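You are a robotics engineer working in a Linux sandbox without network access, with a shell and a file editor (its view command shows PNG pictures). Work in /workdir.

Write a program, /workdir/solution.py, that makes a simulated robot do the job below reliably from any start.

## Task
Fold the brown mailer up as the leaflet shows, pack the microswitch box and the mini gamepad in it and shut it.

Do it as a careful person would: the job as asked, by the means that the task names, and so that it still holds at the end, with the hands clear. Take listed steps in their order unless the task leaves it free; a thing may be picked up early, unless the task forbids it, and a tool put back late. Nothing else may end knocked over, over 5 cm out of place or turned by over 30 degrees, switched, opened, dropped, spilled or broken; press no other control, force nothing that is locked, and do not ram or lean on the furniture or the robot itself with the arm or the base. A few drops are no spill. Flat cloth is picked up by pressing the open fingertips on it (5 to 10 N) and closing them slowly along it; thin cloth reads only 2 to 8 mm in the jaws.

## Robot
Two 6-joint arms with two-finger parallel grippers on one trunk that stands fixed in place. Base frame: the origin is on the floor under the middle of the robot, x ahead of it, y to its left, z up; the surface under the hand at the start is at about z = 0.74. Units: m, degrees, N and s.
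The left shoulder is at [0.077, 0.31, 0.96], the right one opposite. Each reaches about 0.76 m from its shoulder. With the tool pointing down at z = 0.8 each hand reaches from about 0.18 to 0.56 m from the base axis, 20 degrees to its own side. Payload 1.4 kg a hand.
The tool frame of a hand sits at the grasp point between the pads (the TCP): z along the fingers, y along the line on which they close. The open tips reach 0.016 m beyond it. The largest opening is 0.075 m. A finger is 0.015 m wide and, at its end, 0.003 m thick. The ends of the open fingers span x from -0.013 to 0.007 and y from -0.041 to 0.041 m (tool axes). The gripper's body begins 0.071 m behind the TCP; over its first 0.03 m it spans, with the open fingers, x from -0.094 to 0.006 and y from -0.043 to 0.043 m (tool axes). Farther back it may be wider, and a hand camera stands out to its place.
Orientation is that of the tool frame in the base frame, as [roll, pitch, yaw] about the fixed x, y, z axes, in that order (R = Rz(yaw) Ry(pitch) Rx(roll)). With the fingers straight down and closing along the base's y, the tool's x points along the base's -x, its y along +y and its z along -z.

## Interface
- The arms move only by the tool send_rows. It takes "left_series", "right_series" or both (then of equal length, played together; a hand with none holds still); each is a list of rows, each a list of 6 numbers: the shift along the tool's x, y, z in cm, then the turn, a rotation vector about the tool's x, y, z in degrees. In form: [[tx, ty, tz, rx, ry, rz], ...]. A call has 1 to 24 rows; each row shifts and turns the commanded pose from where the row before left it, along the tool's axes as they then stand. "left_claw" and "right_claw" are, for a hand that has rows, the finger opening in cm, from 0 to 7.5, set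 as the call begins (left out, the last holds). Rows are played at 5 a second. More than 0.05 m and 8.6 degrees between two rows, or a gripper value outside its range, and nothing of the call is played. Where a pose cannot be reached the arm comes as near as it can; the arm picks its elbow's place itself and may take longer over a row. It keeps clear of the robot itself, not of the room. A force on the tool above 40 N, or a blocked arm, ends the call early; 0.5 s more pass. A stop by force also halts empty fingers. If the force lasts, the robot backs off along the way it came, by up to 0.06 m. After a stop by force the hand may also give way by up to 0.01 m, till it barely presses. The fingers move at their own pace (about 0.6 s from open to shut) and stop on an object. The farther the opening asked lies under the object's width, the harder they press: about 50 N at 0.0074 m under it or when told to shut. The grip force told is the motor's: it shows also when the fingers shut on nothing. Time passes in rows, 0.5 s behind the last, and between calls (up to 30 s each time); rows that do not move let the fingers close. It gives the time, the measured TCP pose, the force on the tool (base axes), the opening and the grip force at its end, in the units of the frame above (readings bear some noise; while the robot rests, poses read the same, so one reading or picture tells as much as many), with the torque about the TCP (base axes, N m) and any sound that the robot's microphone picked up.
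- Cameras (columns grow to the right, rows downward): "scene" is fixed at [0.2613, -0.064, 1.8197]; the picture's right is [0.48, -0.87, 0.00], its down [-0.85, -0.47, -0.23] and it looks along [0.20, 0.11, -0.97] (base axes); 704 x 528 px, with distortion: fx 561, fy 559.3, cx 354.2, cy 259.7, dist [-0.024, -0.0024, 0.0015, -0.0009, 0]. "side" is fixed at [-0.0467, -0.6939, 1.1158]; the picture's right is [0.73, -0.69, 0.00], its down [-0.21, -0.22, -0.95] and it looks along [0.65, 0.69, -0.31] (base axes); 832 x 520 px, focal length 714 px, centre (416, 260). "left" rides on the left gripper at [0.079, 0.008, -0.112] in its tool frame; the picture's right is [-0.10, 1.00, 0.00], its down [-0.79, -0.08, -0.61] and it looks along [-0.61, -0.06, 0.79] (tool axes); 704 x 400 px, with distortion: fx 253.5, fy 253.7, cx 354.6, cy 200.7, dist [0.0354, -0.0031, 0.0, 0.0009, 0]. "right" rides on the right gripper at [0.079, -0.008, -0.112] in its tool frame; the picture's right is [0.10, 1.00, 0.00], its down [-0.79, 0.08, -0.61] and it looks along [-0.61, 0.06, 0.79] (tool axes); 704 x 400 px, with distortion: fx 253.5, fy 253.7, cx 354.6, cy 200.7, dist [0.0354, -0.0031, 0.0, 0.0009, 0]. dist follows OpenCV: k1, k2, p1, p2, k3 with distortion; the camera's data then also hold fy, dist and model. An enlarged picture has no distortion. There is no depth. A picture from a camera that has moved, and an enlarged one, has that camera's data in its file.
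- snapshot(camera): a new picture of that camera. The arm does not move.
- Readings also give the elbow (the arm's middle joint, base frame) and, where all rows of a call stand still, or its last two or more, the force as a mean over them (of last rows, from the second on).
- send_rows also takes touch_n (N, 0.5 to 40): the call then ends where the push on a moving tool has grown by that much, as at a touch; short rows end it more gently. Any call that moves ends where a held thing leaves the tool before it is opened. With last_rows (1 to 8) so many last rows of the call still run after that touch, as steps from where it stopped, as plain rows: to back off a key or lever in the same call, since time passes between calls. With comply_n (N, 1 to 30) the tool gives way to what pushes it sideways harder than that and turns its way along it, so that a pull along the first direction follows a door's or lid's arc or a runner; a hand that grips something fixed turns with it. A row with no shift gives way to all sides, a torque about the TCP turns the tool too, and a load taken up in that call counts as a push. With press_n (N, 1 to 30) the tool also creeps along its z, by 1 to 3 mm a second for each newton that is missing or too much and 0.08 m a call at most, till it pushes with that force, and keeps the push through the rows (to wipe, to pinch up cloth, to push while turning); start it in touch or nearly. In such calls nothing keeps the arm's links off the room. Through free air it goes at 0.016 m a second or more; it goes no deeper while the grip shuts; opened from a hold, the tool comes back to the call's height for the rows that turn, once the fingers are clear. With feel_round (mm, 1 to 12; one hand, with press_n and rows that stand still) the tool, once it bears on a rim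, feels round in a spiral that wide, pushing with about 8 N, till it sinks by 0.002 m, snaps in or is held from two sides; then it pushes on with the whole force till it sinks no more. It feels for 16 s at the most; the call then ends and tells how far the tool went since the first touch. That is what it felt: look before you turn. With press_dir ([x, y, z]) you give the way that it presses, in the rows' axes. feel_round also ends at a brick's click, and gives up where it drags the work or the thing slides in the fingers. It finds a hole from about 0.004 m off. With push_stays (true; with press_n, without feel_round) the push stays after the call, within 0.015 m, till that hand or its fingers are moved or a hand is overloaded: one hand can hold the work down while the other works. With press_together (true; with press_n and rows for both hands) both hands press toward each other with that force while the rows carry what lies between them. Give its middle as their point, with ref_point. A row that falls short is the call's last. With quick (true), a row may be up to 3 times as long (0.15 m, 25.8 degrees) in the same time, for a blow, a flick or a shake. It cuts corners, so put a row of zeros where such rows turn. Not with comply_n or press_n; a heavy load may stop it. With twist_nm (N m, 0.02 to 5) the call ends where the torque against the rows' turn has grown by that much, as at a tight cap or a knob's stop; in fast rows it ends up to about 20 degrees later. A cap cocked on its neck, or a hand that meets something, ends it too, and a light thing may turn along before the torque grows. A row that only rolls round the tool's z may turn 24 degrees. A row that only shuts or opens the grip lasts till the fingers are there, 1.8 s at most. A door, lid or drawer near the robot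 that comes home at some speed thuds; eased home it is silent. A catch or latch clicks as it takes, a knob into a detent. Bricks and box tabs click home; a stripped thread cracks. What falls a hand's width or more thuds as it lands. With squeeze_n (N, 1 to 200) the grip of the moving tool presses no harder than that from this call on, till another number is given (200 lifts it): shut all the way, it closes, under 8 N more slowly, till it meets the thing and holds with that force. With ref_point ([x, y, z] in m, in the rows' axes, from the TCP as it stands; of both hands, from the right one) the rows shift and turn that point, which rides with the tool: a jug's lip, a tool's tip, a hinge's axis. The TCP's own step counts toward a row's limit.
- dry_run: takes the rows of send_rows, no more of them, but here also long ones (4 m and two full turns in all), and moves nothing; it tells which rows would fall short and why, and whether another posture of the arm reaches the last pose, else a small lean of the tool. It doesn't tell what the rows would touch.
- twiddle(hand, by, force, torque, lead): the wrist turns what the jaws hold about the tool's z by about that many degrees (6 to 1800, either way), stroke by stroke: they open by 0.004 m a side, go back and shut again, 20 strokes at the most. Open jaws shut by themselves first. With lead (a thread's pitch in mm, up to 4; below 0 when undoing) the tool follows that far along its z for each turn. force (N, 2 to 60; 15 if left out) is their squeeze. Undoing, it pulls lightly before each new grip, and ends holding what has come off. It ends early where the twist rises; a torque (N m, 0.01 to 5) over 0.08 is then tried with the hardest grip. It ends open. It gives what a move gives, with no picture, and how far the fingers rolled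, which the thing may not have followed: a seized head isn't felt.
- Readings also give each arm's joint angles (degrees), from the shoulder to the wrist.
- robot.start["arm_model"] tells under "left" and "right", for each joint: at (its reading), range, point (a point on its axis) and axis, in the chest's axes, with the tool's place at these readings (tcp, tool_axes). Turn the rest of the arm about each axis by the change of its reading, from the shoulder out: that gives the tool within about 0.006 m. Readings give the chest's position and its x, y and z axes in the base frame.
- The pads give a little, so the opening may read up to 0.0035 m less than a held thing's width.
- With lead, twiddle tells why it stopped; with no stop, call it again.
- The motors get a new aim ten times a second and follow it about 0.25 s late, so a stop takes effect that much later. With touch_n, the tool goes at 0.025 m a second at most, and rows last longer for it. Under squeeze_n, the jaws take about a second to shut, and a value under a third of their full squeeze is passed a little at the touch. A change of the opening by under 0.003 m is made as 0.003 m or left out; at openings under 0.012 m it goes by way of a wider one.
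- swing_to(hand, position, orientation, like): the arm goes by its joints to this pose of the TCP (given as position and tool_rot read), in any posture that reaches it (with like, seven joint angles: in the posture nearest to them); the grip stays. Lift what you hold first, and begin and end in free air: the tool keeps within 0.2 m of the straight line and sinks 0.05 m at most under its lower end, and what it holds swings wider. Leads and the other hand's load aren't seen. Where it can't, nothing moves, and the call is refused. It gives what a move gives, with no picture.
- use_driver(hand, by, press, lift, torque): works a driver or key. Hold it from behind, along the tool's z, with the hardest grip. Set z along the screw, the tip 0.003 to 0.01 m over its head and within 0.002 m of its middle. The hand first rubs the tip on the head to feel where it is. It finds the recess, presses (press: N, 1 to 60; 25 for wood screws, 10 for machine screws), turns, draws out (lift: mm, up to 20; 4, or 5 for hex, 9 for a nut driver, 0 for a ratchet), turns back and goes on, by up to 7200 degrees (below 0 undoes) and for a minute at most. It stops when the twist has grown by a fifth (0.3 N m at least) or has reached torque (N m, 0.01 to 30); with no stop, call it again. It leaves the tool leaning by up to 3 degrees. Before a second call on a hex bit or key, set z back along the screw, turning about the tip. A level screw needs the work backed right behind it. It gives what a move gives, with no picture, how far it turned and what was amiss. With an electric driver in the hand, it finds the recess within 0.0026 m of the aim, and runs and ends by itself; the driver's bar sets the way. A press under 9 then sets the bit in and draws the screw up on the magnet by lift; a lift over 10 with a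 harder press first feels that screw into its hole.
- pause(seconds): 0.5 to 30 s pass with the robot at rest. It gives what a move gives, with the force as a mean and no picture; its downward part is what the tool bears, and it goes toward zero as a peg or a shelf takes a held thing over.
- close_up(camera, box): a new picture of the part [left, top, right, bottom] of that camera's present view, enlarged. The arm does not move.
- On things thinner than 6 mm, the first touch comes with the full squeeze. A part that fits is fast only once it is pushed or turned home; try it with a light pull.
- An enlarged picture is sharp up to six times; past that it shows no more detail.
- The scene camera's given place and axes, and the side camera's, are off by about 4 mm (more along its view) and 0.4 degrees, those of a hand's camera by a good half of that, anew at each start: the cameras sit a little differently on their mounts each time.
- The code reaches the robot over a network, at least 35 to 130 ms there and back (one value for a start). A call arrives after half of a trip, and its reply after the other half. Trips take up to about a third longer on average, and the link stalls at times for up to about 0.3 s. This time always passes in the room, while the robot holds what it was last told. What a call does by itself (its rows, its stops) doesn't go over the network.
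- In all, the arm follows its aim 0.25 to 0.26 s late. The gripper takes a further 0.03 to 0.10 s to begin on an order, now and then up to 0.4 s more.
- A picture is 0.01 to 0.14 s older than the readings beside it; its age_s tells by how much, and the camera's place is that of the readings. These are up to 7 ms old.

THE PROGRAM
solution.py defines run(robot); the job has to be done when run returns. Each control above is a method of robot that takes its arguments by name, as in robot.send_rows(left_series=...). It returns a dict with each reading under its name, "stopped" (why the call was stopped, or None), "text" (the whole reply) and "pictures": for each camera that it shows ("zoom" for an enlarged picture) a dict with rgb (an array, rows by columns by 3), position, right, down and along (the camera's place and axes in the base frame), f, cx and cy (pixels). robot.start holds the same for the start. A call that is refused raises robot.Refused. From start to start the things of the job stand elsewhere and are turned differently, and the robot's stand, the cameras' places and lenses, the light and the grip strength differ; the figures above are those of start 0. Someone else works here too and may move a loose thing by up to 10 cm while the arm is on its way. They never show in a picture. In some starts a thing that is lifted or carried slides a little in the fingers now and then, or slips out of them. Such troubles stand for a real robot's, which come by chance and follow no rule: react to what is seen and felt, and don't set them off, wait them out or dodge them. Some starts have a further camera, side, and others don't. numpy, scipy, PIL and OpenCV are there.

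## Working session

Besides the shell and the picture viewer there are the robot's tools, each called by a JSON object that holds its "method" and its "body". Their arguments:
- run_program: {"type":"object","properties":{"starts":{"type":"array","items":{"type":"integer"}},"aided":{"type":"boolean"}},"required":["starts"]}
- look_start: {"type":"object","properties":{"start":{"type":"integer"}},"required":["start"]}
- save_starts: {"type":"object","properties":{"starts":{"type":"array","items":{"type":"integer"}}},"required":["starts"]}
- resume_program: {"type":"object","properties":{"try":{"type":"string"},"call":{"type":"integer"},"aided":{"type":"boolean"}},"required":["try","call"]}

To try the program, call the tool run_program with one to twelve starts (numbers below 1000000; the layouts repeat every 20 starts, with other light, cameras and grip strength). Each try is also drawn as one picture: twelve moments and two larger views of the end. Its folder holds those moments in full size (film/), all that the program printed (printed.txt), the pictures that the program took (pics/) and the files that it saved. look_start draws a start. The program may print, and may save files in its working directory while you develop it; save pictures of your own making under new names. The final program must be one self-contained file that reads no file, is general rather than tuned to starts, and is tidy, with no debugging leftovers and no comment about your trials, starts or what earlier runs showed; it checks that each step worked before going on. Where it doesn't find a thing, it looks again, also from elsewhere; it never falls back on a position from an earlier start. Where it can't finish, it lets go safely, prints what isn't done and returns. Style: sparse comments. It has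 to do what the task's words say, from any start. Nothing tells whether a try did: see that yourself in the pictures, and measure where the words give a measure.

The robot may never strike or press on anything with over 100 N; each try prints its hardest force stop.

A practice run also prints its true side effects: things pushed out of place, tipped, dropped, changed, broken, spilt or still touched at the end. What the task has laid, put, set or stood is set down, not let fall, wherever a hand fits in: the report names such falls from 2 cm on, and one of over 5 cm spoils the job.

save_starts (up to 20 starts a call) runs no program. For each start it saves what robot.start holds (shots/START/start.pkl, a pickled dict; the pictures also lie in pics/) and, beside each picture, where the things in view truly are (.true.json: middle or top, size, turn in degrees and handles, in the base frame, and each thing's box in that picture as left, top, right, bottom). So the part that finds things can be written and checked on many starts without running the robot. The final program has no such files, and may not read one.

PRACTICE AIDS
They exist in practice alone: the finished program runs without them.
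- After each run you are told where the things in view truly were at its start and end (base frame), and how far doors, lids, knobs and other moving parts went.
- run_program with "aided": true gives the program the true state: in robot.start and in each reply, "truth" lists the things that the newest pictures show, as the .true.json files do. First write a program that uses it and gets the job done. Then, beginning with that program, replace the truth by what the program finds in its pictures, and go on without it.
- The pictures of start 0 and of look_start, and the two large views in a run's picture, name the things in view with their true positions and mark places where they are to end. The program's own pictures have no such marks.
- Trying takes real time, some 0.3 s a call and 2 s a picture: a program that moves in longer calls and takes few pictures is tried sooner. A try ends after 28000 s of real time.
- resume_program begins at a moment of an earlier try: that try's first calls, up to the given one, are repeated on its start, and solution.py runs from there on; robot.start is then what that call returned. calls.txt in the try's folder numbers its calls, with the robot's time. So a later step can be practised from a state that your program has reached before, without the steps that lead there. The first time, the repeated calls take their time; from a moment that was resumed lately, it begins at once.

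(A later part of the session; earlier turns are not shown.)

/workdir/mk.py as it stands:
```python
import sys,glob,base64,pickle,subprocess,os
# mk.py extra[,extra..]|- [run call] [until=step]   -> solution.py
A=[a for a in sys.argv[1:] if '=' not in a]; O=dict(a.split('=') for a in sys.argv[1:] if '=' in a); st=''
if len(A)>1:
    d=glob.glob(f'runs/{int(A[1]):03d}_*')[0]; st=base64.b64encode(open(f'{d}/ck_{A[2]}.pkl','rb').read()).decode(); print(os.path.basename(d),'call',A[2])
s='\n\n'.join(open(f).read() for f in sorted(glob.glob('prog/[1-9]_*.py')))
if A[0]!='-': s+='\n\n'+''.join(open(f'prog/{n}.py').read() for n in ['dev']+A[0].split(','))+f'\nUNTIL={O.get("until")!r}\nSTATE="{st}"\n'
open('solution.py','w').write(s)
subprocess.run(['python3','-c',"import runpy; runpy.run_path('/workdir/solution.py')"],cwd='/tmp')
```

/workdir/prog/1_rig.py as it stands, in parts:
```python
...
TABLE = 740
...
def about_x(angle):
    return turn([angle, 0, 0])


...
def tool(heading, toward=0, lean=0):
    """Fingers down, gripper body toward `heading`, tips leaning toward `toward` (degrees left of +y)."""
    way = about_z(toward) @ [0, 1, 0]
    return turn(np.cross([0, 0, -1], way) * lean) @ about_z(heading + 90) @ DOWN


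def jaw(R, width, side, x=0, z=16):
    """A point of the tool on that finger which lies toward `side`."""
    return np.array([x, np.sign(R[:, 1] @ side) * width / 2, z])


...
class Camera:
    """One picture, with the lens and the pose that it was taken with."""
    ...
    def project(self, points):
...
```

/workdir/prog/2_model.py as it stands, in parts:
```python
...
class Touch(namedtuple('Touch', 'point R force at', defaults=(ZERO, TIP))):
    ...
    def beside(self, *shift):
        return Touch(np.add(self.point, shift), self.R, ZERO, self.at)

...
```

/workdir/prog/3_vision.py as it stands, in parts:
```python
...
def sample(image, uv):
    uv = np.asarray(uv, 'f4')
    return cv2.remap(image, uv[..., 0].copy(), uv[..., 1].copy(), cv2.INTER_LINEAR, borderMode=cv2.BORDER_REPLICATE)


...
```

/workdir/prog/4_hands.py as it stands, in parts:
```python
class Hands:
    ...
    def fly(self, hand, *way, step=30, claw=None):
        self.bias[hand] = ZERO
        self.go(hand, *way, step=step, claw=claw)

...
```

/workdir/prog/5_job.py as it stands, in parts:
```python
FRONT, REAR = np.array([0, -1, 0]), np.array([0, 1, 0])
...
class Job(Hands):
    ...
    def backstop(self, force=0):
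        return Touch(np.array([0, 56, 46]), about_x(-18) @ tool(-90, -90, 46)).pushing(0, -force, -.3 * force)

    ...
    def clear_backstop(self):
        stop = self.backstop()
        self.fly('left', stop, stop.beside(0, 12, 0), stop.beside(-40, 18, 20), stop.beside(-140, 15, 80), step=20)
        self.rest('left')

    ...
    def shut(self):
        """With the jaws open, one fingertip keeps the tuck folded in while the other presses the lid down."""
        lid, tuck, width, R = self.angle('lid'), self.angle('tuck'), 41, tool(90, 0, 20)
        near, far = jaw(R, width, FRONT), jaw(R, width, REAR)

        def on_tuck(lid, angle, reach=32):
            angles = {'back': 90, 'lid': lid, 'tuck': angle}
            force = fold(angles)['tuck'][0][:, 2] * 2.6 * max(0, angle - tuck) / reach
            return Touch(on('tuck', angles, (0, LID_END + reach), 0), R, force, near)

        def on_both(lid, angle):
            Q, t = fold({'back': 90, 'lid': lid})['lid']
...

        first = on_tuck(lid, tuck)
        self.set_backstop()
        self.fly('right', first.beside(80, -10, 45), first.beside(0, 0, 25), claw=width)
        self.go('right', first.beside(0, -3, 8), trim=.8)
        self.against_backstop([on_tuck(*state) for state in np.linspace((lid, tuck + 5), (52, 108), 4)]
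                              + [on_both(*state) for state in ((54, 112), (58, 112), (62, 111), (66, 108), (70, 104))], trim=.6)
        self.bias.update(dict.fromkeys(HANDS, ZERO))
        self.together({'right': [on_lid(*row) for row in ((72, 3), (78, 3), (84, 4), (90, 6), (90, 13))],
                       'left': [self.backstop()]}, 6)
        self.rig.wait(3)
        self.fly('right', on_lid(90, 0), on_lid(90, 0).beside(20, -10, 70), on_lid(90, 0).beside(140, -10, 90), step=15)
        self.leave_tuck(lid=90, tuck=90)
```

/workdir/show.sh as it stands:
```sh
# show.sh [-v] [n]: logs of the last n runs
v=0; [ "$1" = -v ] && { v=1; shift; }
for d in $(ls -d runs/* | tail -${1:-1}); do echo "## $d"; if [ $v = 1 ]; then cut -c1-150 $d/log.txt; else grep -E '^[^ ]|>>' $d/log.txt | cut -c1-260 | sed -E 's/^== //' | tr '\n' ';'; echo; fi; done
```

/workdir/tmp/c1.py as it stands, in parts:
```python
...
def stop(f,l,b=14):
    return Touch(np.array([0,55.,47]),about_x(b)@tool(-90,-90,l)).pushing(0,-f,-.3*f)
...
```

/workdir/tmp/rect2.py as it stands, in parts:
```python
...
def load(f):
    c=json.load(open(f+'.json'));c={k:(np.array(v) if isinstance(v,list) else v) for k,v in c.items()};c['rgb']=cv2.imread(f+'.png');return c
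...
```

```bash
cd /workdir; python3 - <<'E'
s=open('prog/5_job.py').read()
s=s.replace("41, tool(90, 0, 20)\n        near, far = jaw(R, width, FRONT), jaw(R, width, REAR)","41, about_x(20) @ tool(90, 90, 28)\n        near, far = jaw(R, width, FRONT, 5), jaw(R, width, REAR, 5)")
open('prog/5_job.py','w').write(s)
E
python3 mk.py aided; timeout 550 python3 tmp/dry.py from=shut 2>&1 | cut -c1-100 | grep -v backstop; python3 mk.py aided 78 383
```

```text
shut shut:1099 CMD arms body-finger 19
shut shut:1105 r p0 finger-lid 2
shut shut:1105 r p0 finger-tuck -1
shut shut:1105 r p0 body-lid 8
shut shut:1105 r p0 body-tuck 4
shut shut:1105 r p1 finger-tuck -1
078_start7 call 383
```

{"method": "resume_program", "body": {"try": "078_start7", "call": 383, "aided": true}}

```text
start 7: the program ran to its end; ended at 772 s after 22 calls; force stops 0; side effects: none; picture: runs/080_start7/film.png
truly, at the start (base frame, m): brown mailer middle [0.412, -0.028, 0.741], turned -83.0 degrees; microswitch box middle [0.514, -0.332, 0.748], turned -22.0 degrees; brown mailer inside top [0.416, -0.027, 0.743], turned -83.0 degrees; mini gamepad middle [0.439, 0.347, 0.748], turned -146.0 degrees; brown mailer right front ear middle [0.347, -0.145, 0.741], turned to -0.0 degrees (shut 90.0, open 0.0); brown mailer front wall middle [0.332, -0.038, 0.741], turned to 0.0 degrees (shut 90.0, open 0.0); brown mailer right outer wall middle [0.428, -0.145, 0.741], turned to -0.0 degrees (shut 90.0, open 0.0); brown mailer right wall top middle [0.432, -0.177, 0.741], turned to -0.0 degrees (shut 90.0, open 0.0); brown mailer right inner wall middle [0.436, -0.209, 0.741], turned to -0.0 degrees (shut 90.0, open 0.0); brown mailer left front ear middle [0.32, 0.069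, 0.741], turned to -0.0 degrees (shut 90.0, open 0.0); brown mailer right back ear middle [0.505, -0.124, 0.741], turned to 0.0 degrees (shut 90.0, open 0.0); brown mailer back wall middle [0.493, -0.017, 0.741], turned to -0.0 degrees (shut 90.0, open 0.0); brown mailer left outer wall middle [0.397, 0.089, 0.741], turned to -0.0 degrees (shut 90.0, open 0.0); brown mailer left wall top middle [0.393, 0.122, 0.741], turned to -0.0 degrees (shut 90.0, open 0.0); brown mailer left back ear middle [0.477, 0.089, 0.741], turned to 0.0 degrees (shut 90.0, open 0.0); brown mailer right lid wing middle [0.584, -0.105, 0.741], turned to 0.0 degrees (shut 90.0, open 0.0)
truly, at the end (base frame, m): brown mailer middle [0.387, -0.003, 0.741], turned -88.0 degrees; mini gamepad middle [0.39, 0.002, 0.768], turned 91.0 degrees; brown mailer right wall top middle [0.39, -0.088, 0.801], turned to 80.7 degrees (shut 90.0, open 0.0); brown mailer left wall top middle [0.385, 0.082, 0.8], turned to 93.8 degrees (shut 90.0, open 0.0); brown mailer right outer wall middle [0.39, -0.091, 0.771], turned to 89.6 degrees (shut 90.0, open 0.0); brown mailer right inner wall middle [0.39, -0.084, 0.773], turned to 98.5 degrees (shut 90.0, open 0.0); brown mailer left outer wall middle [0.385, 0.086, 0.771], turned to 89.5 degrees (shut 90.0, open 0.0); brown mailer right lid wing middle [0.391, -0.08, 0.777], turned to 89.0 degrees (shut 90.0, open 0.0); brown mailer left inner wall middle [0.385, 0.079, 0.771], turned to 85.5 degrees (shut 90.0, open 0.0); brown mailer left lid wing middle [0.387, 0.075, 0.777], turned to 89.0 degrees (shut 90.0, open 0.0); brown mailer lid middle [0.388, -0.003, 0.798], turned to 91.5 degrees (shut 90.0, open 0.0); brown mailer front wall middle [0.336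, -0.004, 0.771], turned to 89.2 degrees (shut 90.0, open 0.0); brown mailer tuck flap middle [0.339, -0.004, 0.77], turned to 88.1 degrees (shut 90.0, open 0.0); brown mailer back wall middle [0.438, -0.001, 0.771], turned to 91.2 degrees (shut 90.0, open 0.0); yellow t-shirt middle [0.649, 0.517, 0.772], its own corners (two of the hem, then the upper outer ends) [[0.645, 0.596, 0.741], [0.653, 0.524, 0.741], [0.551, 0.468, 0.741], [0.726, 0.572, 0.741]], the middle of its top edge [0.627, 0.433, 0.745], 20% lying open
truly, parts that move: brown mailer right front ear turns from 90 (shut) to 0 (open) degrees: -0 at the start, -0 to 89.5 on the way, 89.4 at the end; brown mailer front wall turns from 90 (shut) to 0 (open) degrees: 0 at the start, 0 to 90.5 on the way, 89.2 at the end; brown mailer right outer wall turns from 90 (shut) to 0 (open) degrees: -0 at the start, -0 to 89.6 on the way, 89.6 at the end; brown mailer right wall top turns from 90 (shut) to 0 (open) degrees: -0 at the start, -0 to 80.7 on the way, 80.7 at the end; brown mailer right inner wall turns from 90 (shut) to 0 (open) degrees: -0 at the start, -0 to 98.5 on the way, 98.5 at the end; brown mailer left front ear turns from 90 (shut) to 0 (open) degrees: -0 at the start, -0 to 89.4 on the way, 89.4 at the end; brown mailer right back ear turns from 90 (shut) to 0 (open) degrees: 0 at the start, 0 to 0 on the way, 0 at the end; brown mailer back wall turns from 90 (shut) to 0 (open) degrees: -0 at the start, -0 to 91.2 on the way, 91.2 at the end
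```

```bash
cd /workdir; sh show.sh -v | grep -v backstop | cut -c1-130
```

```text
## runs/080_start7
  shut r(0 -52 143)e(-2 4 -1)F(-5 3 0)w41 
  shut r(0 -55 126)e(0 2 -3)F(-1 0 0)w41 
  shut r(0 -51 116)e(0 3 0)F(0 1 -3)w41 l(0 56 46)e(2 0 3)F(-1 -3 1)w0 tuck=67
  shut r(0 -48 107)e(-1 4 1)F(0 0 -2)w41 l(0 56 46)e(2 1 1)F(2 6 0)w0 lid=50 tuck=80
  shut r(0 -44 98)e(-1 1 1)F(1 1 -1)w41 l(0 56 46)e(1 -1 0)F(-1 -6 0)w0 tuck=94
  shut r(0 -39 92)e(-2 -3 0)F(-6 10 -2)w41 l(0 56 46)e(2 0 0)F(2 0 -1)w0 tuck=112
  shut r(0 -38 86)e(-2 -2 -1)F(2 -1 0)w41 l(0 56 46)e(1 0 0)F(2 0 0)w0 lid=54 tuck=115
  shut r(0 -40 81)e(-1 -2 0)F(-2 4 -3)w41 l(0 56 46)e(1 1 0)F(2 0 0)w0 lid=58
  shut r(0 -41 78)e(-1 -2 -2)F(0 0 -3)w41 l(0 56 46)e(1 0 0)F(2 -1 0)w0 
  shut r(0 -44 73)e(0 -5 -2)F(-1 2 -4)w41 l(0 56 46)e(0 0 0)F(2 1 0)w0 lid=62
  shut r(0 -46 70)e(0 -6 -2)F(-1 2 -4)w41 l(0 56 46)e(0 0 0)F(0 -3 -1)w0 lid=65
  shut r(0 -24 62)e(-3 3 2)F(-1 1 -11)w41 l(0 56 46)e(1 1 1)F(-1 -3 1)w0 lid=92 tuck=88 |387 -3 -88
  shut r(140 -34 152)e(1 1 1)F(1 -1 0)w41 
== 405 shut t771 
end back=91 front=89 LBE=90 LFE=89 LI=86 LO=90 LT=94 LW=89 lid=92 RBE=90 RFE=89 RI=98 RO=90 RT=81 RW=89 tuck=88 |387 -3 -88
```

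```bash
cd /workdir
python3 - <<'E'
s=open('prog/5_job.py').read()
s=s.replace("* 2.6 * max(0, angle - tuck)","* 2.2 * max(0, angle - tuck)")
s=s.replace("""(90, 6), (90, 13))],
                       'left': [self.backstop()]}, 6)""","""(90, 6), (90, 12))],
                       'left': [self.backstop().beside(0, 6, 0)]}, 6)""")
s=s.replace("self.fly('left', stop, stop.beside(0, 12, 0),","self.fly('left', stop.beside(0, 14, 0),")
open('prog/5_job.py','w').write(s)
E
python3 mk.py aided
```

```text
(no output)
```

{"method": "run_program", "body": {"starts": [0,1,2,3], "aided": true}}

```text
start 0: the program ran to its end; ended at 641 s after 417 calls; force stops 0; side effects: none; picture: runs/081_start0/film.png
truly, at the start (base frame, m): brown mailer middle [0.44, -0.079, 0.741], turned -62.0 degrees; microswitch box middle [0.491, -0.357, 0.748], turned 126.0 degrees; brown mailer inside top [0.443, -0.077, 0.743], turned -62.0 degrees; mini gamepad middle [0.504, 0.319, 0.748], turned 45.0 degrees; brown mailer front wall middle [0.369, -0.117, 0.741], turned to 0.0 degrees (shut 90.0, open 0.0); brown mailer right front ear middle [0.42, -0.211, 0.741], turned to -0.0 degrees (shut 90.0, open 0.0); brown mailer right outer wall middle [0.496, -0.183, 0.741], turned to -0.0 degrees (shut 90.0, open 0.0); brown mailer left front ear middle [0.319, -0.022, 0.741], turned to -0.0 degrees (shut 90.0, open 0.0); brown mailer right wall top middle [0.511, -0.212, 0.741], turned to -0.0 degrees (shut 90.0, open 0.0); brown mailer right inner wall middle [0.526, -0.24, 0.741], turned to -0.0 degrees (shut 90.0, open 0.0); brown mailer left outer wall middle [0.384, 0.025, 0.741], turned to -0.0 degrees (shut 90.0, open 0.0); brown mailer back wall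 middle [0.511, -0.041, 0.741], turned to -0.0 degrees (shut 90.0, open 0.0); brown mailer right back ear middle [0.561, -0.136, 0.741], turned to 0.0 degrees (shut 90.0, open 0.0); brown mailer left wall top middle [0.369, 0.054, 0.741], turned to -0.0 degrees (shut 90.0, open 0.0); brown mailer left back ear middle [0.459, 0.053, 0.741], turned to 0.0 degrees (shut 90.0, open 0.0); brown mailer left inner wall middle [0.353, 0.082, 0.741], turned to -0.0 degrees (shut 90.0, open 0.0)
truly, at the end (base frame, m): brown mailer middle [0.364, 0.005, 0.741], turned -76.0 degrees; microswitch box middle [0.364, 0.003, 0.751], turned -76.0 degrees; brown mailer inside top [0.368, 0.006, 0.743], turned -76.0 degrees; mini gamepad middle [0.361, 0.005, 0.768], turned -75.0 degrees; brown mailer left wall top middle [0.344, 0.088, 0.8], turned to 90.9 degrees (shut 90.0, open 0.0); brown mailer right wall top middle [0.385, -0.078, 0.8], turned to 93.6 degrees (shut 90.0, open 0.0); brown mailer right front ear middle [0.357, -0.085, 0.77], turned to 89.4 degrees (shut 90.0, open 0.0); brown mailer left outer wall middle [0.343, 0.091, 0.771], turned to 89.5 degrees (shut 90.0, open 0.0); brown mailer left back ear middle [0.371, 0.095, 0.769], turned to 89.5 degrees (shut 90.0, open 0.0); brown mailer left inner wall middle [0.345, 0.084, 0.772], turned to 88.4 degrees (shut 90.0, open 0.0); brown mailer left lid wing middle [0.347, 0.08, 0.777], turned to 89.0 degrees (shut 90.0, open 0.0); brown mailer left front ear middle [0.315, 0.081, 0.77], turned to 89.4 degrees (shut 90.0, open 0.0); brown mailer right outer wall middle [0.386, -0.081, 0.771], turned to 89.5 degrees (shut 90.0, open 0.0); brown mailer right inner wall middle [0.384, -0.074, 0.771], turned to 85.7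 degrees (shut 90.0, open 0.0); brown mailer right lid wing middle [0.384, -0.07, 0.777], turned to 89.0 degrees (shut 90.0, open 0.0); brown mailer right back ear middle [0.413, -0.071, 0.769], turned to 89.5 degrees (shut 90.0, open 0.0)
truly, parts that move: brown mailer front wall turns from 90 (shut) to 0 (open) degrees: 0 at the start, -3.6 to 91.4 on the way, 89.3 at the end; brown mailer right front ear turns from 90 (shut) to 0 (open) degrees: -0 at the start, -0 to 172 on the way, 89.4 at the end; brown mailer right outer wall turns from 90 (shut) to 0 (open) degrees: -0 at the start, -0 to 90.4 on the way, 89.5 at the end; brown mailer left front ear turns from 90 (shut) to 0 (open) degrees: -0 at the start, -0 to 172 on the way, 89.4 at the end; brown mailer right wall top turns from 90 (shut) to 0 (open) degrees: -0 at the start, -0 to 98.5 on the way, 93.6 at the end; brown mailer right inner wall turns from 90 (shut) to 0 (open) degrees: -0 at the start, -0 to 111.2 on the way, 85.7 at the end; brown mailer left outer wall turns from 90 (shut) to 0 (open) degrees: -0 at the start, -0 to 90.4 on the way, 89.5 at the end; brown mailer back wall turns from 90 (shut) to 0 (open) degrees: -0 at the start, -0 to 138.5 on the way, 91.2 at the end

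start 1: the program ran to its end; ended at 392 s after 241 calls; force stops 0; side effects: mailer front is still touched; picture: runs/081_start1/film.png
truly, at the start (base frame, m): brown mailer middle [0.431, 0.042, 0.741], turned -82.0 degrees; microswitch box middle [0.471, -0.23, 0.748], turned -154.0 degrees; brown mailer inside top [0.435, 0.043, 0.743], turned -82.0 degrees; mini gamepad middle [0.57, 0.373, 0.748], turned -156.0 degrees; brown mailer left inner wall middle [0.405, 0.223, 0.741], turned to -0.0 degrees (shut 90.0, open 0.0); brown mailer right inner wall middle [0.456, -0.139, 0.741], turned to -0.0 degrees (shut 90.0, open 0.0); brown mailer left wall top middle [0.409, 0.191, 0.741], turned to -0.0 degrees (shut 90.0, open 0.0)
truly, at the end (base frame, m): brown mailer middle [0.409, -0.004, 0.742], turned -86.0 degrees; microswitch box middle [0.429, -0.337, 0.748], turned -154.0 degrees; brown mailer inside top [0.413, -0.004, 0.744], turned -86.0 degrees; mini gamepad middle [0.57, 0.373, 0.748], turned -156.0 degrees; brown mailer right front ear middle [0.386, -0.091, 0.77], turned to 89.4 degrees (shut 90.0, open 0.0); brown mailer front wall middle [0.358, -0.008, 0.772], turned to 89.9 degrees (shut 90.0, open 0.0); brown mailer right inner wall middle [0.415, -0.086, 0.773], turned to 95.0 degrees (shut 90.0, open 0.0); brown mailer right wall top middle [0.415, -0.089, 0.801], turned to 84.3 degrees (shut 90.0, open 0.0); brown mailer right outer wall middle [0.416, -0.093, 0.771], turned to 89.5 degrees (shut 90.0, open 0.0); brown mailer right back ear middle [0.445, -0.087, 0.77], turned to 89.4 degrees (shut 90.0, open 0.0); brown mailer back wall middle [0.461, 0.0, 0.772], turned to 88.6 degrees (shut 90.0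, open 0.0); brown mailer right lid wing middle [0.47, -0.099, 0.851], turned to 0.1 degrees (shut 90.0, open 0.0); brown mailer lid middle [0.463, -0.001, 0.851], turned to 0.1 degrees (shut 90.0, open 0.0); brown mailer left front ear middle [0.374, 0.079, 0.771], turned to 88.2 degrees (shut 90.0, open 0.0); brown mailer left inner wall middle [0.395, 0.178, 0.746], turned to 1.2 degrees (shut 90.0, open 0.0); brown mailer left back ear middle [0.432, 0.083, 0.771], turned to 89.2 degrees (shut 90.0, open 0.0)
truly, parts that move: brown mailer left inner wall turns from 90 (shut) to 0 (open) degrees: -0 at the start, -0 to 1.6 on the way, 1.2 at the end; brown mailer right inner wall turns from 90 (shut) to 0 (open) degrees: -0 at the start, -0 to 107.6 on the way, 95 at the end; brown mailer left wall top turns from 90 (shut) to 0 (open) degrees: -0 at the start, -0 to 1.7 on the way, 1.2 at the end; brown mailer left front ear turns from 90 (shut) to 0 (open) degrees: -0 at the start, -0 to 171.9 on the way, 88.2 at the end; brown mailer left outer wall turns from 90 (shut) to 0 (open) degrees: -0 at the start, -0.5 to 1.8 on the way, 0.7 at the end; brown mailer left back ear turns from 90 (shut) to 0 (open) degrees: 0 at the start, 0 to 172 on the way, 89.2 at the end; brown mailer right front ear turns from 90 (shut) to 0 (open) degrees: -0 at the start, -0 to 164.8 on the way, 89.4 at the end; brown mailer right wall top turns from 90 (shut) to 0 (open) degrees: -0 at the start, -0 to 97.2 on the way, 84.3 at the end

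start 2: the program ran to its end; ended at 7 s after 7 calls; force stops 0; side effects: none; picture: runs/081_start2/film.png
truly, at the start (base frame, m): brown mailer middle [0.248, -0.069, 0.741], turned -105.0 degrees; microswitch box middle [0.338, -0.325, 0.748], turned -64.0 degrees; brown mailer inside top [0.252, -0.07, 0.743], turned -105.0 degrees; mini gamepad middle [0.39, 0.297, 0.748], turned 163.0 degrees; brown mailer right lid wing middle [0.377, -0.206, 0.741], turned to 0.0 degrees (shut 90.0, open 0.0); brown mailer right back ear middle [0.296, -0.194, 0.741], turned to 0.0 degrees (shut 90.0, open 0.0); brown mailer left outer wall middle [0.279, 0.045, 0.741], turned to -0.0 degrees (shut 90.0, open 0.0); brown mailer left wall top middle [0.287, 0.076, 0.741], turned to -0.0 degrees (shut 90.0, open 0.0); brown mailer left inner wall middle [0.296, 0.107, 0.741], turned to -0.0 degrees (shut 90.0, open 0.0); brown mailer left front ear middle [0.199, 0.055, 0.741], turned to -0.0 degrees (shut 90.0, open 0.0); brown mailer right wall top middle [0.208, -0.215, 0.741], turned to -0.0 degrees (shut 90.0, open 0.0); brown mailer right inner wall middle [0.2, -0.246, 0.741], turned to -0.0 degrees (shut 90.0, open 0.0); brown mailer right outer wall middle [0.217, -0.183, 0.741], turned to -0.0 degrees (shut 90.0, open 0.0); brown mailer left back ear middle [0.353, 0.014, 0.741], turned to 0.0 degrees (shut 90.0, open 0.0); brown mailer lid middle [0.403, -0.111, 0.741], turned to -0.0 degrees (shut 90.0, open 0.0); brown mailer back wall middle [0.326, -0.091, 0.741], turned to -0.0 degrees (shut 90.0, open 0.0)
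truly, at the end (base frame, m): brown mailer middle [0.248, -0.069, 0.741], turned -105.0 degrees; microswitch box middle [0.338, -0.325, 0.748], turned -64.0 degrees; brown mailer inside top [0.252, -0.07, 0.743], turned -105.0 degrees; mini gamepad middle [0.39, 0.297, 0.748], turned 163.0 degrees; brown mailer left inner wall middle [0.296, 0.107, 0.741], turned to -0.0 degrees (shut 90.0, open 0.0); brown mailer left wall top middle [0.287, 0.076, 0.741], turned to -0.0 degrees (shut 90.0, open 0.0); brown mailer right inner wall middle [0.2, -0.246, 0.741], turned to -0.0 degrees (shut 90.0, open 0.0); brown mailer right wall top middle [0.208, -0.215, 0.741], turned to -0.0 degrees (shut 90.0, open 0.0); brown mailer left front ear middle [0.199, 0.055, 0.741], turned to -0.0 degrees (shut 90.0, open 0.0); brown mailer left outer wall middle [0.279, 0.045, 0.741], turned to -0.0 degrees (shut 90.0, open 0.0); brown mailer right back ear middle [0.296, -0.194, 0.741], turned to 0.0 degrees (shut 90.0, open 0.0); brown mailer right outer wall middle [0.217, -0.183, 0.741], turned to -0.0 degrees (shut 90.0, open 0.0); brown mailer right lid wing middle [0.377, -0.206, 0.741], turned to 0.0 degrees (shut 90.0, open 0.0); brown mailer left back ear middle [0.353, 0.014, 0.741], turned to 0.0 degrees (shut 90.0, open 0.0); brown mailer right front ear middle [0.143, -0.152, 0.741], turned to -0.0 degrees (shut 90.0, open 0.0); brown mailer front wall middle [0.17, -0.048, 0.741], turned to 0.0 degrees (shut 90.0, open 0.0)
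truly, parts that move: brown mailer right lid wing turns from 90 (shut) to 0 (open) degrees: 0 at the start, 0 to 0 on the way, 0 at the end; brown mailer right back ear turns from 90 (shut) to 0 (open) degrees: 0 at the start, 0 to 0 on the way, 0 at the end; brown mailer left outer wall turns from 90 (shut) to 0 (open) degrees: -0 at the start, -0 to -0 on the way, -0 at the end; brown mailer left wall top turns from 90 (shut) to 0 (open) degrees: -0 at the start, -0 to -0 on the way, -0 at the end; brown mailer left inner wall turns from 90 (shut) to 0 (open) degrees: -0 at the start, -0 to -0 on the way, -0 at the end; brown mailer left front ear turns from 90 (shut) to 0 (open) degrees: -0 at the start, -0 to -0 on the way, -0 at the end; brown mailer right wall top turns from 90 (shut) to 0 (open) degrees: -0 at the start, -0 to -0 on the way, -0 at the end; brown mailer right inner wall turns from 90 (shut) to 0 (open) degrees: -0 at the start, -0 to -0 on the way, -0 at the end

start 3: the program ran to its end; ended at 379 s after 238 calls; force stops 1, the hardest at 40 N; side effects: mailer front is still touched; picture: runs/081_start3/film.png
truly, at the start (base frame, m): brown mailer middle [0.267, -0.097, 0.741], turned -65.0 degrees; microswitch box middle [0.301, -0.399, 0.748], turned -4.0 degrees; brown mailer inside top [0.271, -0.095, 0.743], turned -65.0 degrees; mini gamepad middle [0.382, 0.214, 0.748], turned 122.0 degrees; brown mailer left back ear middle [0.295, 0.034, 0.741], turned to 0.0 degrees (shut 90.0, open 0.0); brown mailer left outer wall middle [0.218, 0.011, 0.741], turned to -0.0 degrees (shut 90.0, open 0.0); brown mailer left wall top middle [0.205, 0.04, 0.741], turned to -0.0 degrees (shut 90.0, open 0.0);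 brown mailer left inner wall middle [0.191, 0.07, 0.741], turned to -0.0 degrees (shut 90.0, open 0.0); brown mailer left lid wing middle [0.373, 0.059, 0.741], turned to 0.0 degrees (shut 90.0, open 0.0); brown mailer back wall middle [0.341, -0.063, 0.741], turned to -0.0 degrees (shut 90.0, open 0.0); brown mailer left front ear middle [0.15, -0.032, 0.741], turned to -0.0 degrees (shut 90.0, open 0.0); brown mailer right front ear middle [0.24, -0.228, 0.741], turned to -0.0 degrees (shut 90.0, open 0.0); brown mailer lid middle [0.413, -0.03, 0.741], turned to -0.0 degrees (shut 90.0, open 0.0); brown mailer right inner wall middle [0.343, -0.263, 0.741], turned to -0.0 degrees (shut 90.0, open 0.0); brown mailer right wall top middle [0.33, -0.234, 0.741], turned to -0.0 degrees (shut 90.0, open 0.0); brown mailer right outer wall middle [0.316, -0.204, 0.741], turned to -0.0 degrees (shut 90.0, open 0.0)
truly, at the end (base frame, m): brown mailer middle [0.422, 0.005, 0.753], turned -84.0 degrees; microswitch box middle [0.301, -0.399, 0.748], turned -4.0 degrees; brown mailer inside top [0.426, 0.005, 0.754], turned -84.0 degrees; mini gamepad middle [0.373, 0.335, 0.748], turned 122.0 degrees; brown mailer right front ear middle [0.404, -0.082, 0.784], turned to 89.5 degrees (shut 90.0, open 0.0); brown mailer front wall middle [0.372, 0.0, 0.784], turned to 89.1 degrees (shut 90.0, open 0.0); brown mailer left inner wall middle [0.402, 0.186, 0.751], turned to -0.0 degrees (shut 90.0, open 0.0); brown mailer right inner wall middle [0.433, -0.076, 0.786], turned to 100.9 degrees (shut 90.0, open 0.0); brown mailer right outer wall middle [0.433, -0.083, 0.784], turned to 89.6 degrees (shut 90.0, open 0.0); brown mailer right wall top middle [0.434, -0.079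, 0.814], turned to 78.2 degrees (shut 90.0, open 0.0); brown mailer left wall top middle [0.406, 0.155, 0.751], turned to -0.0 degrees (shut 90.0, open 0.0); brown mailer right back ear middle [0.462, -0.076, 0.781], turned to 89.4 degrees (shut 90.0, open 0.0); brown mailer back wall middle [0.476, 0.011, 0.779], turned to 88.3 degrees (shut 90.0, open 0.0); brown mailer left outer wall middle [0.409, 0.122, 0.751], turned to 0.8 degrees (shut 90.0, open 0.0); brown mailer right lid wing middle [0.493, -0.085, 0.86], turned to 0.1 degrees (shut 90.0, open 0.0); brown mailer lid middle [0.482, 0.013, 0.859], turned to -0.1 degrees (shut 90.0, open 0.0)
truly, parts that move: brown mailer left back ear turns from 90 (shut) to 0 (open) degrees: 0 at the start, -0.4 to 168.1 on the way, 86.1 at the end; brown mailer left outer wall turns from 90 (shut) to 0 (open) degrees: -0 at the start, -0.6 to 0.9 on the way, 0.8 at the end; brown mailer left wall top turns from 90 (shut) to 0 (open) degrees: -0 at the start, -0 to -0 on the way, -0 at the end; brown mailer left inner wall turns from 90 (shut) to 0 (open) degrees: -0 at the start, -0 to -0 on the way, -0 at the end; brown mailer left lid wing turns from 90 (shut) to 0 (open) degrees: 0 at the start, 0 to 0.2 on the way, 0.1 at the end; brown mailer back wall turns from 90 (shut) to 0 (open) degrees: -0 at the start, -0 to 138.8 on the way, 88.3 at the end; brown mailer left front ear turns from 90 (shut) to 0 (open) degrees: -0 at the start, -0 to 172 on the way, 89.9 at the end; brown mailer right front ear turns from 90 (shut) to 0 (open) degrees: -0 at the start, -0 to 172 on the way, 89.5 at the end
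```

```bash
cd /workdir; sh show.sh 4
```

```text
## runs/081_start0
calib 10 10 [448.2 -83.5 -62.1] [0.9 0.7 0.6 0.5 0.9 0.9] [array([ 0.2,  0.8, -0.3, -2. ,  0.3,  0.1]), array([ 0.2,  0.1,  0.1, -2. ,  2.2, -2.3]), array([ 3.9, -1.5, -3.8, -0.2, -0.4, -0.2])];shift [ 8.2 -4.5 -0. ];18 survey t19  |440 -79 -62;edge 250;42 place t49  |378 3 -88;69 t1 t95 ;85 t2 t138 ;93 t3 t150 ;98 shift t156 ;109 RBE t176 ;120 RFE t190 ;130 frontR t203 ;141 LBE t223 ;152 LFE t236 ;176 ears t275 ;   >> heard: click;202 rollR t318 ;212 frontR t333 ;225 rollL t361 ;   >> heard: click;238 seatL t377 ;265 packR t418 ;297 packL t463 ;308 square t477 ;319 RW t496 ;329 frontR t509 ;340 LW t528 ;347 free t535 ;361 lid t557 LI=88;374 bend t580 ;395 crease t606 ;417 shut t641 ;end back=91 front=89 LBE=90 LFE=89 LI=88 LO=90 LT=91 LW=89 lid=92 RBE=90 RFE=89 RI=86 RO=90 RT=94 RW=89 tuck=88 |364 5 -76;
## runs/081_start1
calib 11 11 [435.6  38.7 -82.9] [0.5 0.9 0.6 0.5 1.1 0.9] [array([ 0.6, -0.1, -0.2, -2.5,  0.5, -0.1]), array([-1.1,  0.3,  0.2,  0.4, -1.1,  3.9]), array([ 1.8,  0.2, -0.8,  0.1, -0.1, -1. ])];shift [ 4.6 -3.3 -1.1];19 survey t20  |431 42 -82;edge 250;43 place t53  |386 6 -86;70 t1 t100 ;86 t2 t145 ;94 t3 t157 ;99 shift t163 ;110 RBE t183 ;121 RFE t197 ;131 frontR t211 ;142 LBE t231 ;153 LFE t244 ;177 ears t284  |417 0 -90;   >> heard: click;203 rollR t330 ;213 frontR t346 ;226 rollL t373 ;   >> stopped in row 4 (left hand): the held thing left the tool; the commanded pose is now the measured one;ERR Failed('no click') [('<lambda>', 1215), ('check', 1211)];end back=89 front=90 LBE=89 LFE=88 LI=1 LO=1 LT=1 RBE=89 RFE=89 RI=95 RO=90 RT=84 |409 -4 -86;
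## runs/081_start2
   >> right hand out of reach, approached as far as the arm can: row 5 (row 5: the arm would meet the robot's body; short by 0.006 m and 5.0 degrees);ERR Failed('an arm was stopped on its way') [('survey', 1194), ('survey', 640), ('move', 251)];end  |248 -69 -105;
## runs/081_start3
calib 10 10 [253.5 -98.3 -65.5] [4.4 2.7 1.7 4.4 3.6 1. ] [array([ 0.7, -4.3,  0.9,  0.6, -0.2, -1.8]), array([-0.5,  0.1,  1. ,  2. , -0.9,  1.3]), array([-4.7, -0.1,  8.3,  0.1,  0.6,  0.2])];shift [-13.5  -1.3  -0.1];18 survey t20  |267 -97 -65;edge 250;64 place t83  |397 0 -88;91 t1 t129 ;107 t2 t173 ;115 t3 t185 ;120 shift t191 ;131 RBE t211 ;142 RFE t225 ;152 frontR t238 ;163 LBE t258 ;174 LFE t271 ;198 ears t309 ;   >> heard: click;225 rollR t356 ;235 frontR t371 ;   >> stopped in row 4 (left hand): the force on the tool passed its limit at 40 N (the readings are from after the stop); the commanded pose is now the measured one;ERR Failed('an arm was stopped on its way') [('<lambda>', 1215), ('roll', 893), ('go', 545), ('together', 1166), ('together', 538), ('move', 251)];end back=88 front=89 LBE=86 LFE=90 LO=1 RBE=89 RFE=90 RI=101 RO=90 RT=78 |422 5 -84;
```

```bash
cd /workdir; sed -n '/== 361/,$p' runs/081_start0/log.txt | cut -c1-125 | grep -v set_backstop; echo; sed -n '/== 213/,/== 226/p' runs/081_start1/log.txt | cut -c1-125 | head -9;  sed -n '/== 235/,$p' runs/081_start3/log.txt | cut -c1-125
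```

```text
== 361 lid t557 LI=88
  bend_tuck r(2 -28 182)e(-3 3 1)F(-4 4 2)w0 
  bend_tuck r(2 -90 67)e(-2 1 -1)F(-2 0 -3)w0 l(0 56 46)e(3 2 2)F(0 -3 0)w0 LW=89 lid=83
  bend_tuck r(2 -77 39)e(-6 1 0)F(-2 8 -2)w0 l(0 56 46)e(3 4 4)F(0 -7 1)w0 lid=86 tuck=49 |377 2 -87
  bend_tuck r(2 -67 133)e(-2 3 5)F(-1 1 2)w0 l(0 56 46)e(3 3 3)F(-1 -1 1)w0 lid=54 tuck=22
  bend_tuck r(2 -97 141)e(0 0 0)F(3 -5 1)w0 
  clear_backstop l(-140 71 126)e(3 3 5)F(-1 1 0)w0 
== 374 bend t580 
  crease_tuck r(0 -95 134)e(-2 5 2)F(-4 4 0)w0 
  crease_tuck r(0 -80 132)e(-1 5 1)F(-4 8 0)w0 l(0 56 46)e(4 2 1)F(1 1 -1)w0 lid=52 tuck=25
  crease_tuck r(0 -80 124)e(-2 0 0)F(-1 4 -4)w0 l(0 56 46)e(3 1 1)F(1 -3 0)w0 tuck=40
  crease_tuck r(0 -79 116)e(-3 -2 0)F(-2 7 -4)w0 l(0 56 46)e(3 0 1)F(3 -3 -1)w0 tuck=54
  crease_tuck r(0 -76 108)e(-3 -10 -1)F(3 -1 -2)w0 l(0 56 46)e(3 0 1)F(3 -4 -1)w0 lid=45 tuck=74
  crease_tuck r(0 -72 100)e(-2 -9 -3)F(-5 8 -2)w0 l(0 56 46)e(2 2 2)F(3 -1 -2)w0 lid=42 tuck=85
  crease_tuck r(0 -66 94)e(1 -7 -2)F(-1 3 -3)w0 l(0 56 46)e(2 4 2)F(2 2 0)w0 LW=87 tuck=94 |373 2 -87
  crease_tuck r(0 -59 88)e(2 -2 -1)F(-4 5 -3)w0 l(0 56 46)e(0 5 2)F(1 -4 -1)w0 tuck=100
  crease_tuck r(0 -53 84)e(2 -1 -2)F(0 3 0)w0 l(0 56 46)e(0 5 2)F(3 2 0)w0 tuck=107
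  crease_tuck r(0 -45 80)e(2 1 -2)F(-3 8 -4)w0 l(0 56 46)e(-1 5 2)F(1 1 0)w0 tuck=114
  crease_tuck r(0 -39 77)e(2 0 -5)F(1 1 -3)w0 l(0 56 46)e(-2 2 1)F(1 1 -1)w0 lid=48 tuck=116
  crease_tuck r(0 -74 104)e(-4 -1 3)F(4 -5 3)w0 l(0 56 46)e(3 4 2)F(1 3 0)w0 front=89 lid=44 tuck=72 |370 7 -77
  crease_tuck r(60 -99 124)e(1 0 2)F(0 4 1)w0 tuck=62
  clear_backstop l(-140 71 126)e(4 2 4)F(-1 7 1)w0 
== 395 crease t606 
  shut r(0 -49 150)e(0 3 2)F(-4 5 1)w41 
  shut r(0 -52 133)e(0 1 -1)F(-1 0 -1)w41 
  shut r(0 -48 122)e(0 2 1)F(0 1 -2)w41 l(0 56 46)e(3 0 2)F(0 0 2)w0 lid=46 tuck=65
  shut r(0 -47 110)e(-1 4 1)F(0 0 -2)w41 l(0 56 46)e(3 0 1)F(2 2 0)w0 lid=49 tuck=77
  shut r(0 -44 100)e(-1 4 3)F(-2 9 -1)w42 l(0 56 46)e(2 0 0)F(-3 -9 3)w0 lid=52 tuck=92
  shut r(0 -39 92)e(0 -1 -2)F(-2 7 -2)w42 l(0 56 46)e(2 -1 1)F(1 -1 -1)w0 tuck=109
  shut r(0 -38 86)e(0 0 0)F(-3 12 -1)w42 l(0 56 46)e(1 0 1)F(0 -3 0)w0 lid=56 tuck=113
  shut r(0 -40 81)e(0 -2 2)F(-1 7 -1)w41 l(0 56 46)e(1 -1 1)F(1 -3 0)w0 lid=60 tuck=117
  shut r(0 -41 78)e(0 -2 -1)F(1 -2 -2)w41 l(0 56 46)e(1 -1 1)F(0 -5 0)w0 
  shut r(0 -44 73)e(0 -4 -2)F(0 1 -4)w41 l(0 56 46)e(1 -1 1)F(0 -3 1)w0 lid=64 tuck=115
  shut r(0 -46 70)e(0 -6 -2)F(-2 6 -4)w41 l(0 56 46)e(0 -1 0)F(1 -5 2)w0 lid=66
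  shut r(0 -24 62)e(-6 0 1)F(0 0 -13)w41 l(0 62 46)e(3 2 -2)F(-1 1 1)w0 LW=89 lid=92 tuck=88 |364 5 -76
  shut r(140 -34 152)e(0 2 3)F(1 -2 1)w41 
  clear_backstop l(-140 71 126)e(3 1 2)F(-1 -2 1)w0 
== 417 shut t641 
end back=91 front=89 LBE=90 LFE=89 LI=88 LO=90 LT=91 LW=89 lid=92 RBE=90 RFE=89 RI=86 RO=90 RT=94 RW=89 tuck=88 |364 5 -76

== 213 frontR t346 
  roll l(-235 -30 8)e(1 2 -3)F(-3 6 -3)w0 
  roll r(40 -53 63)e(1 -1 5)F(4 -5 4)w3  |410 -0 -85
  roll l(-200 -30 6)e(8 1 4)F(1 4 -1)w0 
  roll l(-209 -7 35)e(6 -2 -1)F(4 -4 5)w0 LI=2 LO=2 LT=2 |411 -7 -86
  roll r(40 -53 37)e(0 -1 1)F(1 -1 -16)w3 
  roll l(-144 -21 95)e(-5 3 -7)F(2 -2 1)w0 
  roll l(-127 -39 117)e(-5 0 -6)F(-1 -5 2)w0 
  roll l(-61 -17 94)e(-5 14 3)F(2 3 -1)w45 
== 235 frontR t371 
  roll l(-235 -30 8)e(-1 -1 -1)F(0 4 -5)w0 
  roll r(42 -50 55)e(1 -1 11)F(-1 0 2)w2  |423 5 -84
   >> stopped in row 4 (left hand): the force on the tool passed its limit at 40 N (the readings are from after the stop); th
ERR Failed('an arm was stopped on its way') [('<lambda>', 1215), ('roll', 893), ('go', 545), ('together', 1166), ('together',
end back=88 front=89 LBE=86 LFE=90 LO=1 RBE=89 RFE=90 RI=101 RO=90 RT=78 |422 5 -84
```

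```bash
cd /workdir
cat > tmp/v0.py <<'E'
import sys,pickle,glob,json,os
sys.argv=sys.argv[:1]+sys.argv[1:]
for f in sorted(glob.glob('/workdir/prog/[1-5]_*.py')): exec(compile(open(f).read(),f,'exec'))
np.set_printoptions(precision=1,suppress=True,linewidth=200); log=lambda *a:None
def shot(n):
    st=pickle.load(open(f'/workdir/shots/{n}/start.pkl','rb')); T=json.load(open(glob.glob(f'/workdir/shots/{n}/pics/*scene.true.json')[0]))
    return st,T
def tile(ims,cols,name='/workdir/tmp/a.png'):
    h=max(i.shape[0] for i in ims); w=max(i.shape[1] for i in ims); ims=[np.pad(i,((0,h-i.shape[0]+2),(0,w-i.shape[1]+2),(0,0))) for i in ims]; ims+=[ims[0]*0]*(-len(ims)%cols)
    cv2.imwrite(name,np.vstack([np.hstack(ims[i:i+cols]) for i in range(0,len(ims),cols)])[...,::-1])
E
cat > tmp/v1.py <<'E'
exec(open('/workdir/tmp/v0.py').read())
ims=[]
for n in range(20):
    st,T=shot(n); c=Camera('scene',st['pictures']['scene'])
    X,Y=np.meshgrid(np.arange(850,0,-4.),np.arange(600,-600,-4.),indexing='ij'); ims.append(sample(c.rgb,c.project(np.dstack([X,Y,X*0+TABLE]))))
tile(ims,5)
print(T if isinstance(T,dict) and 0 else str(T)[:600])
E
python3 tmp/v1.py
```

```text
{'time_s': 0.0, 'things': [{'name': 'brown mailer', 'centre': [0.344, -0.003, 0.741], 'size': [0.176, 0.103, 0.003], 'yaw': -59.0, 'tilt': 0, 'foot_top_z': [0.74, 0.743], 'box': [321, 245, 408, 303]}, {'name': 'microswitch box', 'centre': [0.31, -0.268, 0.748], 'size': [0.084, 0.052, 0.017], 'yaw': -176.0, 'tilt': 0, 'foot_top_z': [0.74, 0.757], 'box': [468, 332, 476, 345]}, {'name': 'brown mailer inside', 'top': [0.348, -0.001, 0.743], 'size': [0.132, 0.076], 'yaw': -59.0}, {'name': 'mini gamepad', 'centre': [0.364, 0.342, 0.748], 'size': [0.11, 0.048, 0.017], 'yaw': 11.0, 'tilt': 0, 'foot_to
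```

View /workdir/tmp/a.png

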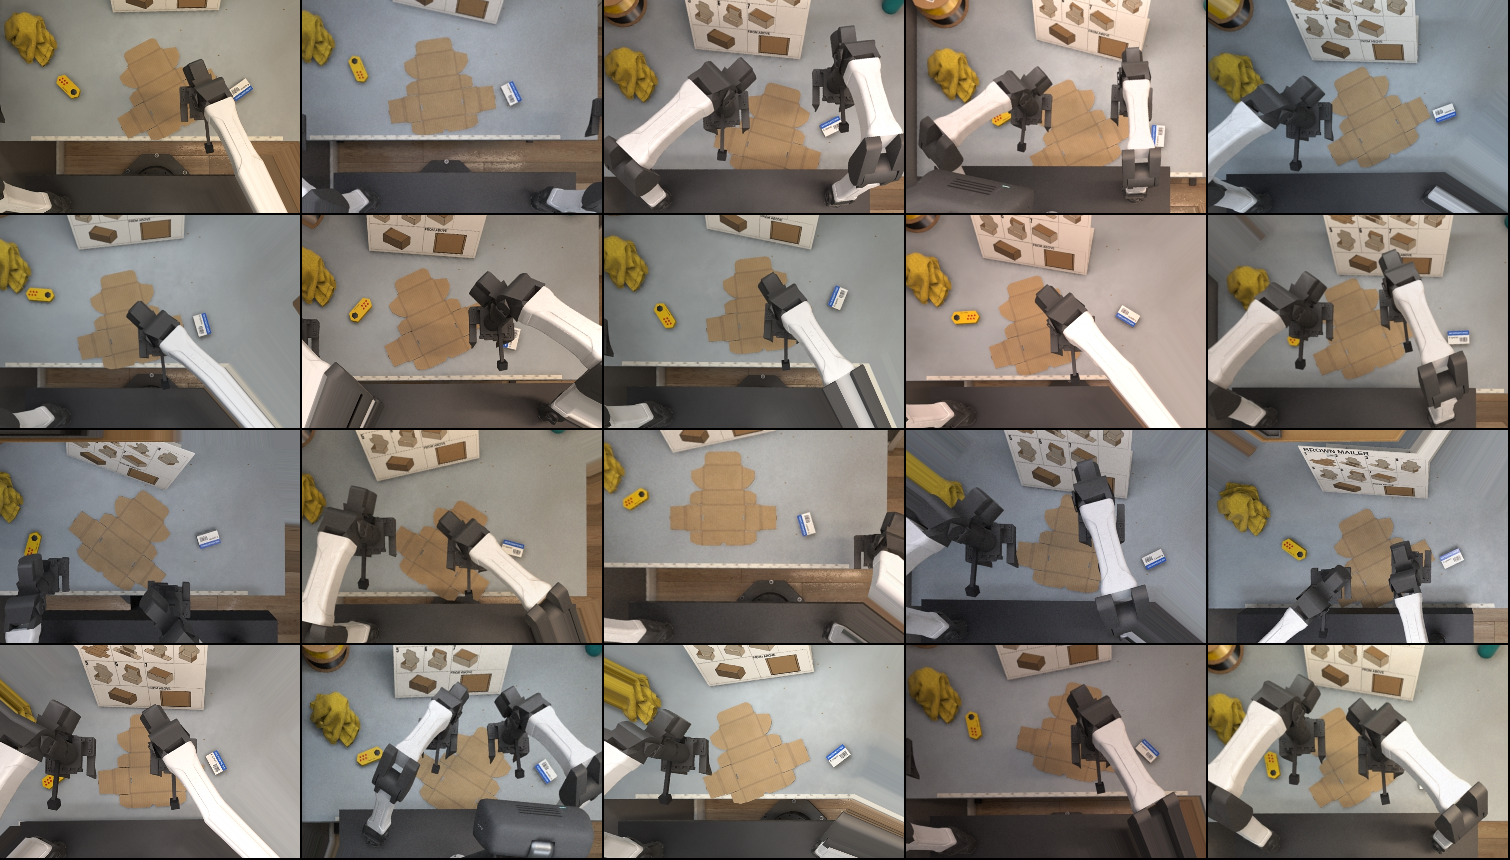

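```bash
cd /workdir; cat > tmp/v2.py <<'E'
exec(open('/workdir/tmp/v0.py').read())
def load(f):
    L=pickle.load(open(f,'rb')); cams=[]
    for d in L['cams']:
        c=Camera(d['name'],dict(rgb=cv2.imdecode(d['rgb'],1),position=d['position']/1e3,right=d['axes'][:,0],down=d['axes'][:,1],along=d['axes'][:,2],f=d['focal'][0],fy=d['focal'][1],cx=d['centre'][0],cy=d['centre'][1],dist=d['dist']))
        for k in ('mount','joints','sag'):
            if k in d: setattr(c,k,d[k])
        cams.append(c)
    L['cams']=cams; return L
E
cat > tmp/v3.py <<'E'
exec(open('/workdir/tmp/v2.py').read())
F=sorted(glob.glob('/workdir/runs/081_start0/look_*.pkl')); print([(f[-7:-4],pickle.load(open(f,'rb'))['tag']) for f in F])
ims=[]
for k in sys.argv[1].split(','):
    L=load(f'/workdir/runs/081_start0/look_{k}.pkl'); ims.append(np.hstack([cv2.resize(c.rgb,(int(c.size[0]*300/c.size[1]),300),interpolation=cv2.INTER_AREA) for c in L['cams']]))
tile(ims,1)
E
ls runs/081_start0/look* | sed 's/.*look_//;s/.pkl//' | tr '\n' ' '; python3 tmp/v3.py 054,085,161,395
```

```text
002 019 020 031 042 053 063 069 085 093 098 109 120 130 141 152 161 172 202 212 238 244 252 265 271 277 285 297 303 308 319 329 340 347 361 374 395 417 [('002', 'blank'), ('019', 'find'), ('020', 'find'), ('031', 'drag'), ('042', 'drag'), ('053', 'lift_edge'), ('063', 'tip_base'), ('069', 'tip_base'), ('085', 'crease_back'), ('093', 'stand_walls'), ('098', 'shift'), ('109', 'fold_flap'), ('120', 'fold_flap'), ('130', 'hold_front'), ('141', 'fold_flap'), ('152', 'fold_flap'), ('161', 'pinch_ears'), ('172', 'pinch_ears'), ('202', 'seat'), ('212', 'hold_front'), ('238', 'seat'), ('244', 'find'), ('252', 'pack'), ('265', 'pack'), ('271', 'hold_front'), ('277', 'find'), ('285', 'pack'), ('297', 'pack'), ('303', 'hold_front'),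 ('308', 'swing_back'), ('319', 'fold_flap'), ('329', 'hold_front'), ('340', 'fold_flap'), ('347', '<lambda>'), ('361', 'lower_lid'), ('374', 'leave_tuck'), ('395', 'leave_tuck'), ('417', 'leave_tuck')]Traceback (most recent call last):
  File "/workdir/tmp/v3.py", line 5, in <module>
    L=load(f'/workdir/runs/081_start0/look_{k}.pkl'); ims.append(np.hstack([cv2.resize(c.rgb,(int(c.size[0]*300/c.size[1]),300),interpolation=cv2.INTER_AREA) for c in L['cams']]))
  File "<string>", line 3, in load
FileNotFoundError: [Errno 2] No such file or directory: '/workdir/runs/081_start0/look_054.pkl'
```

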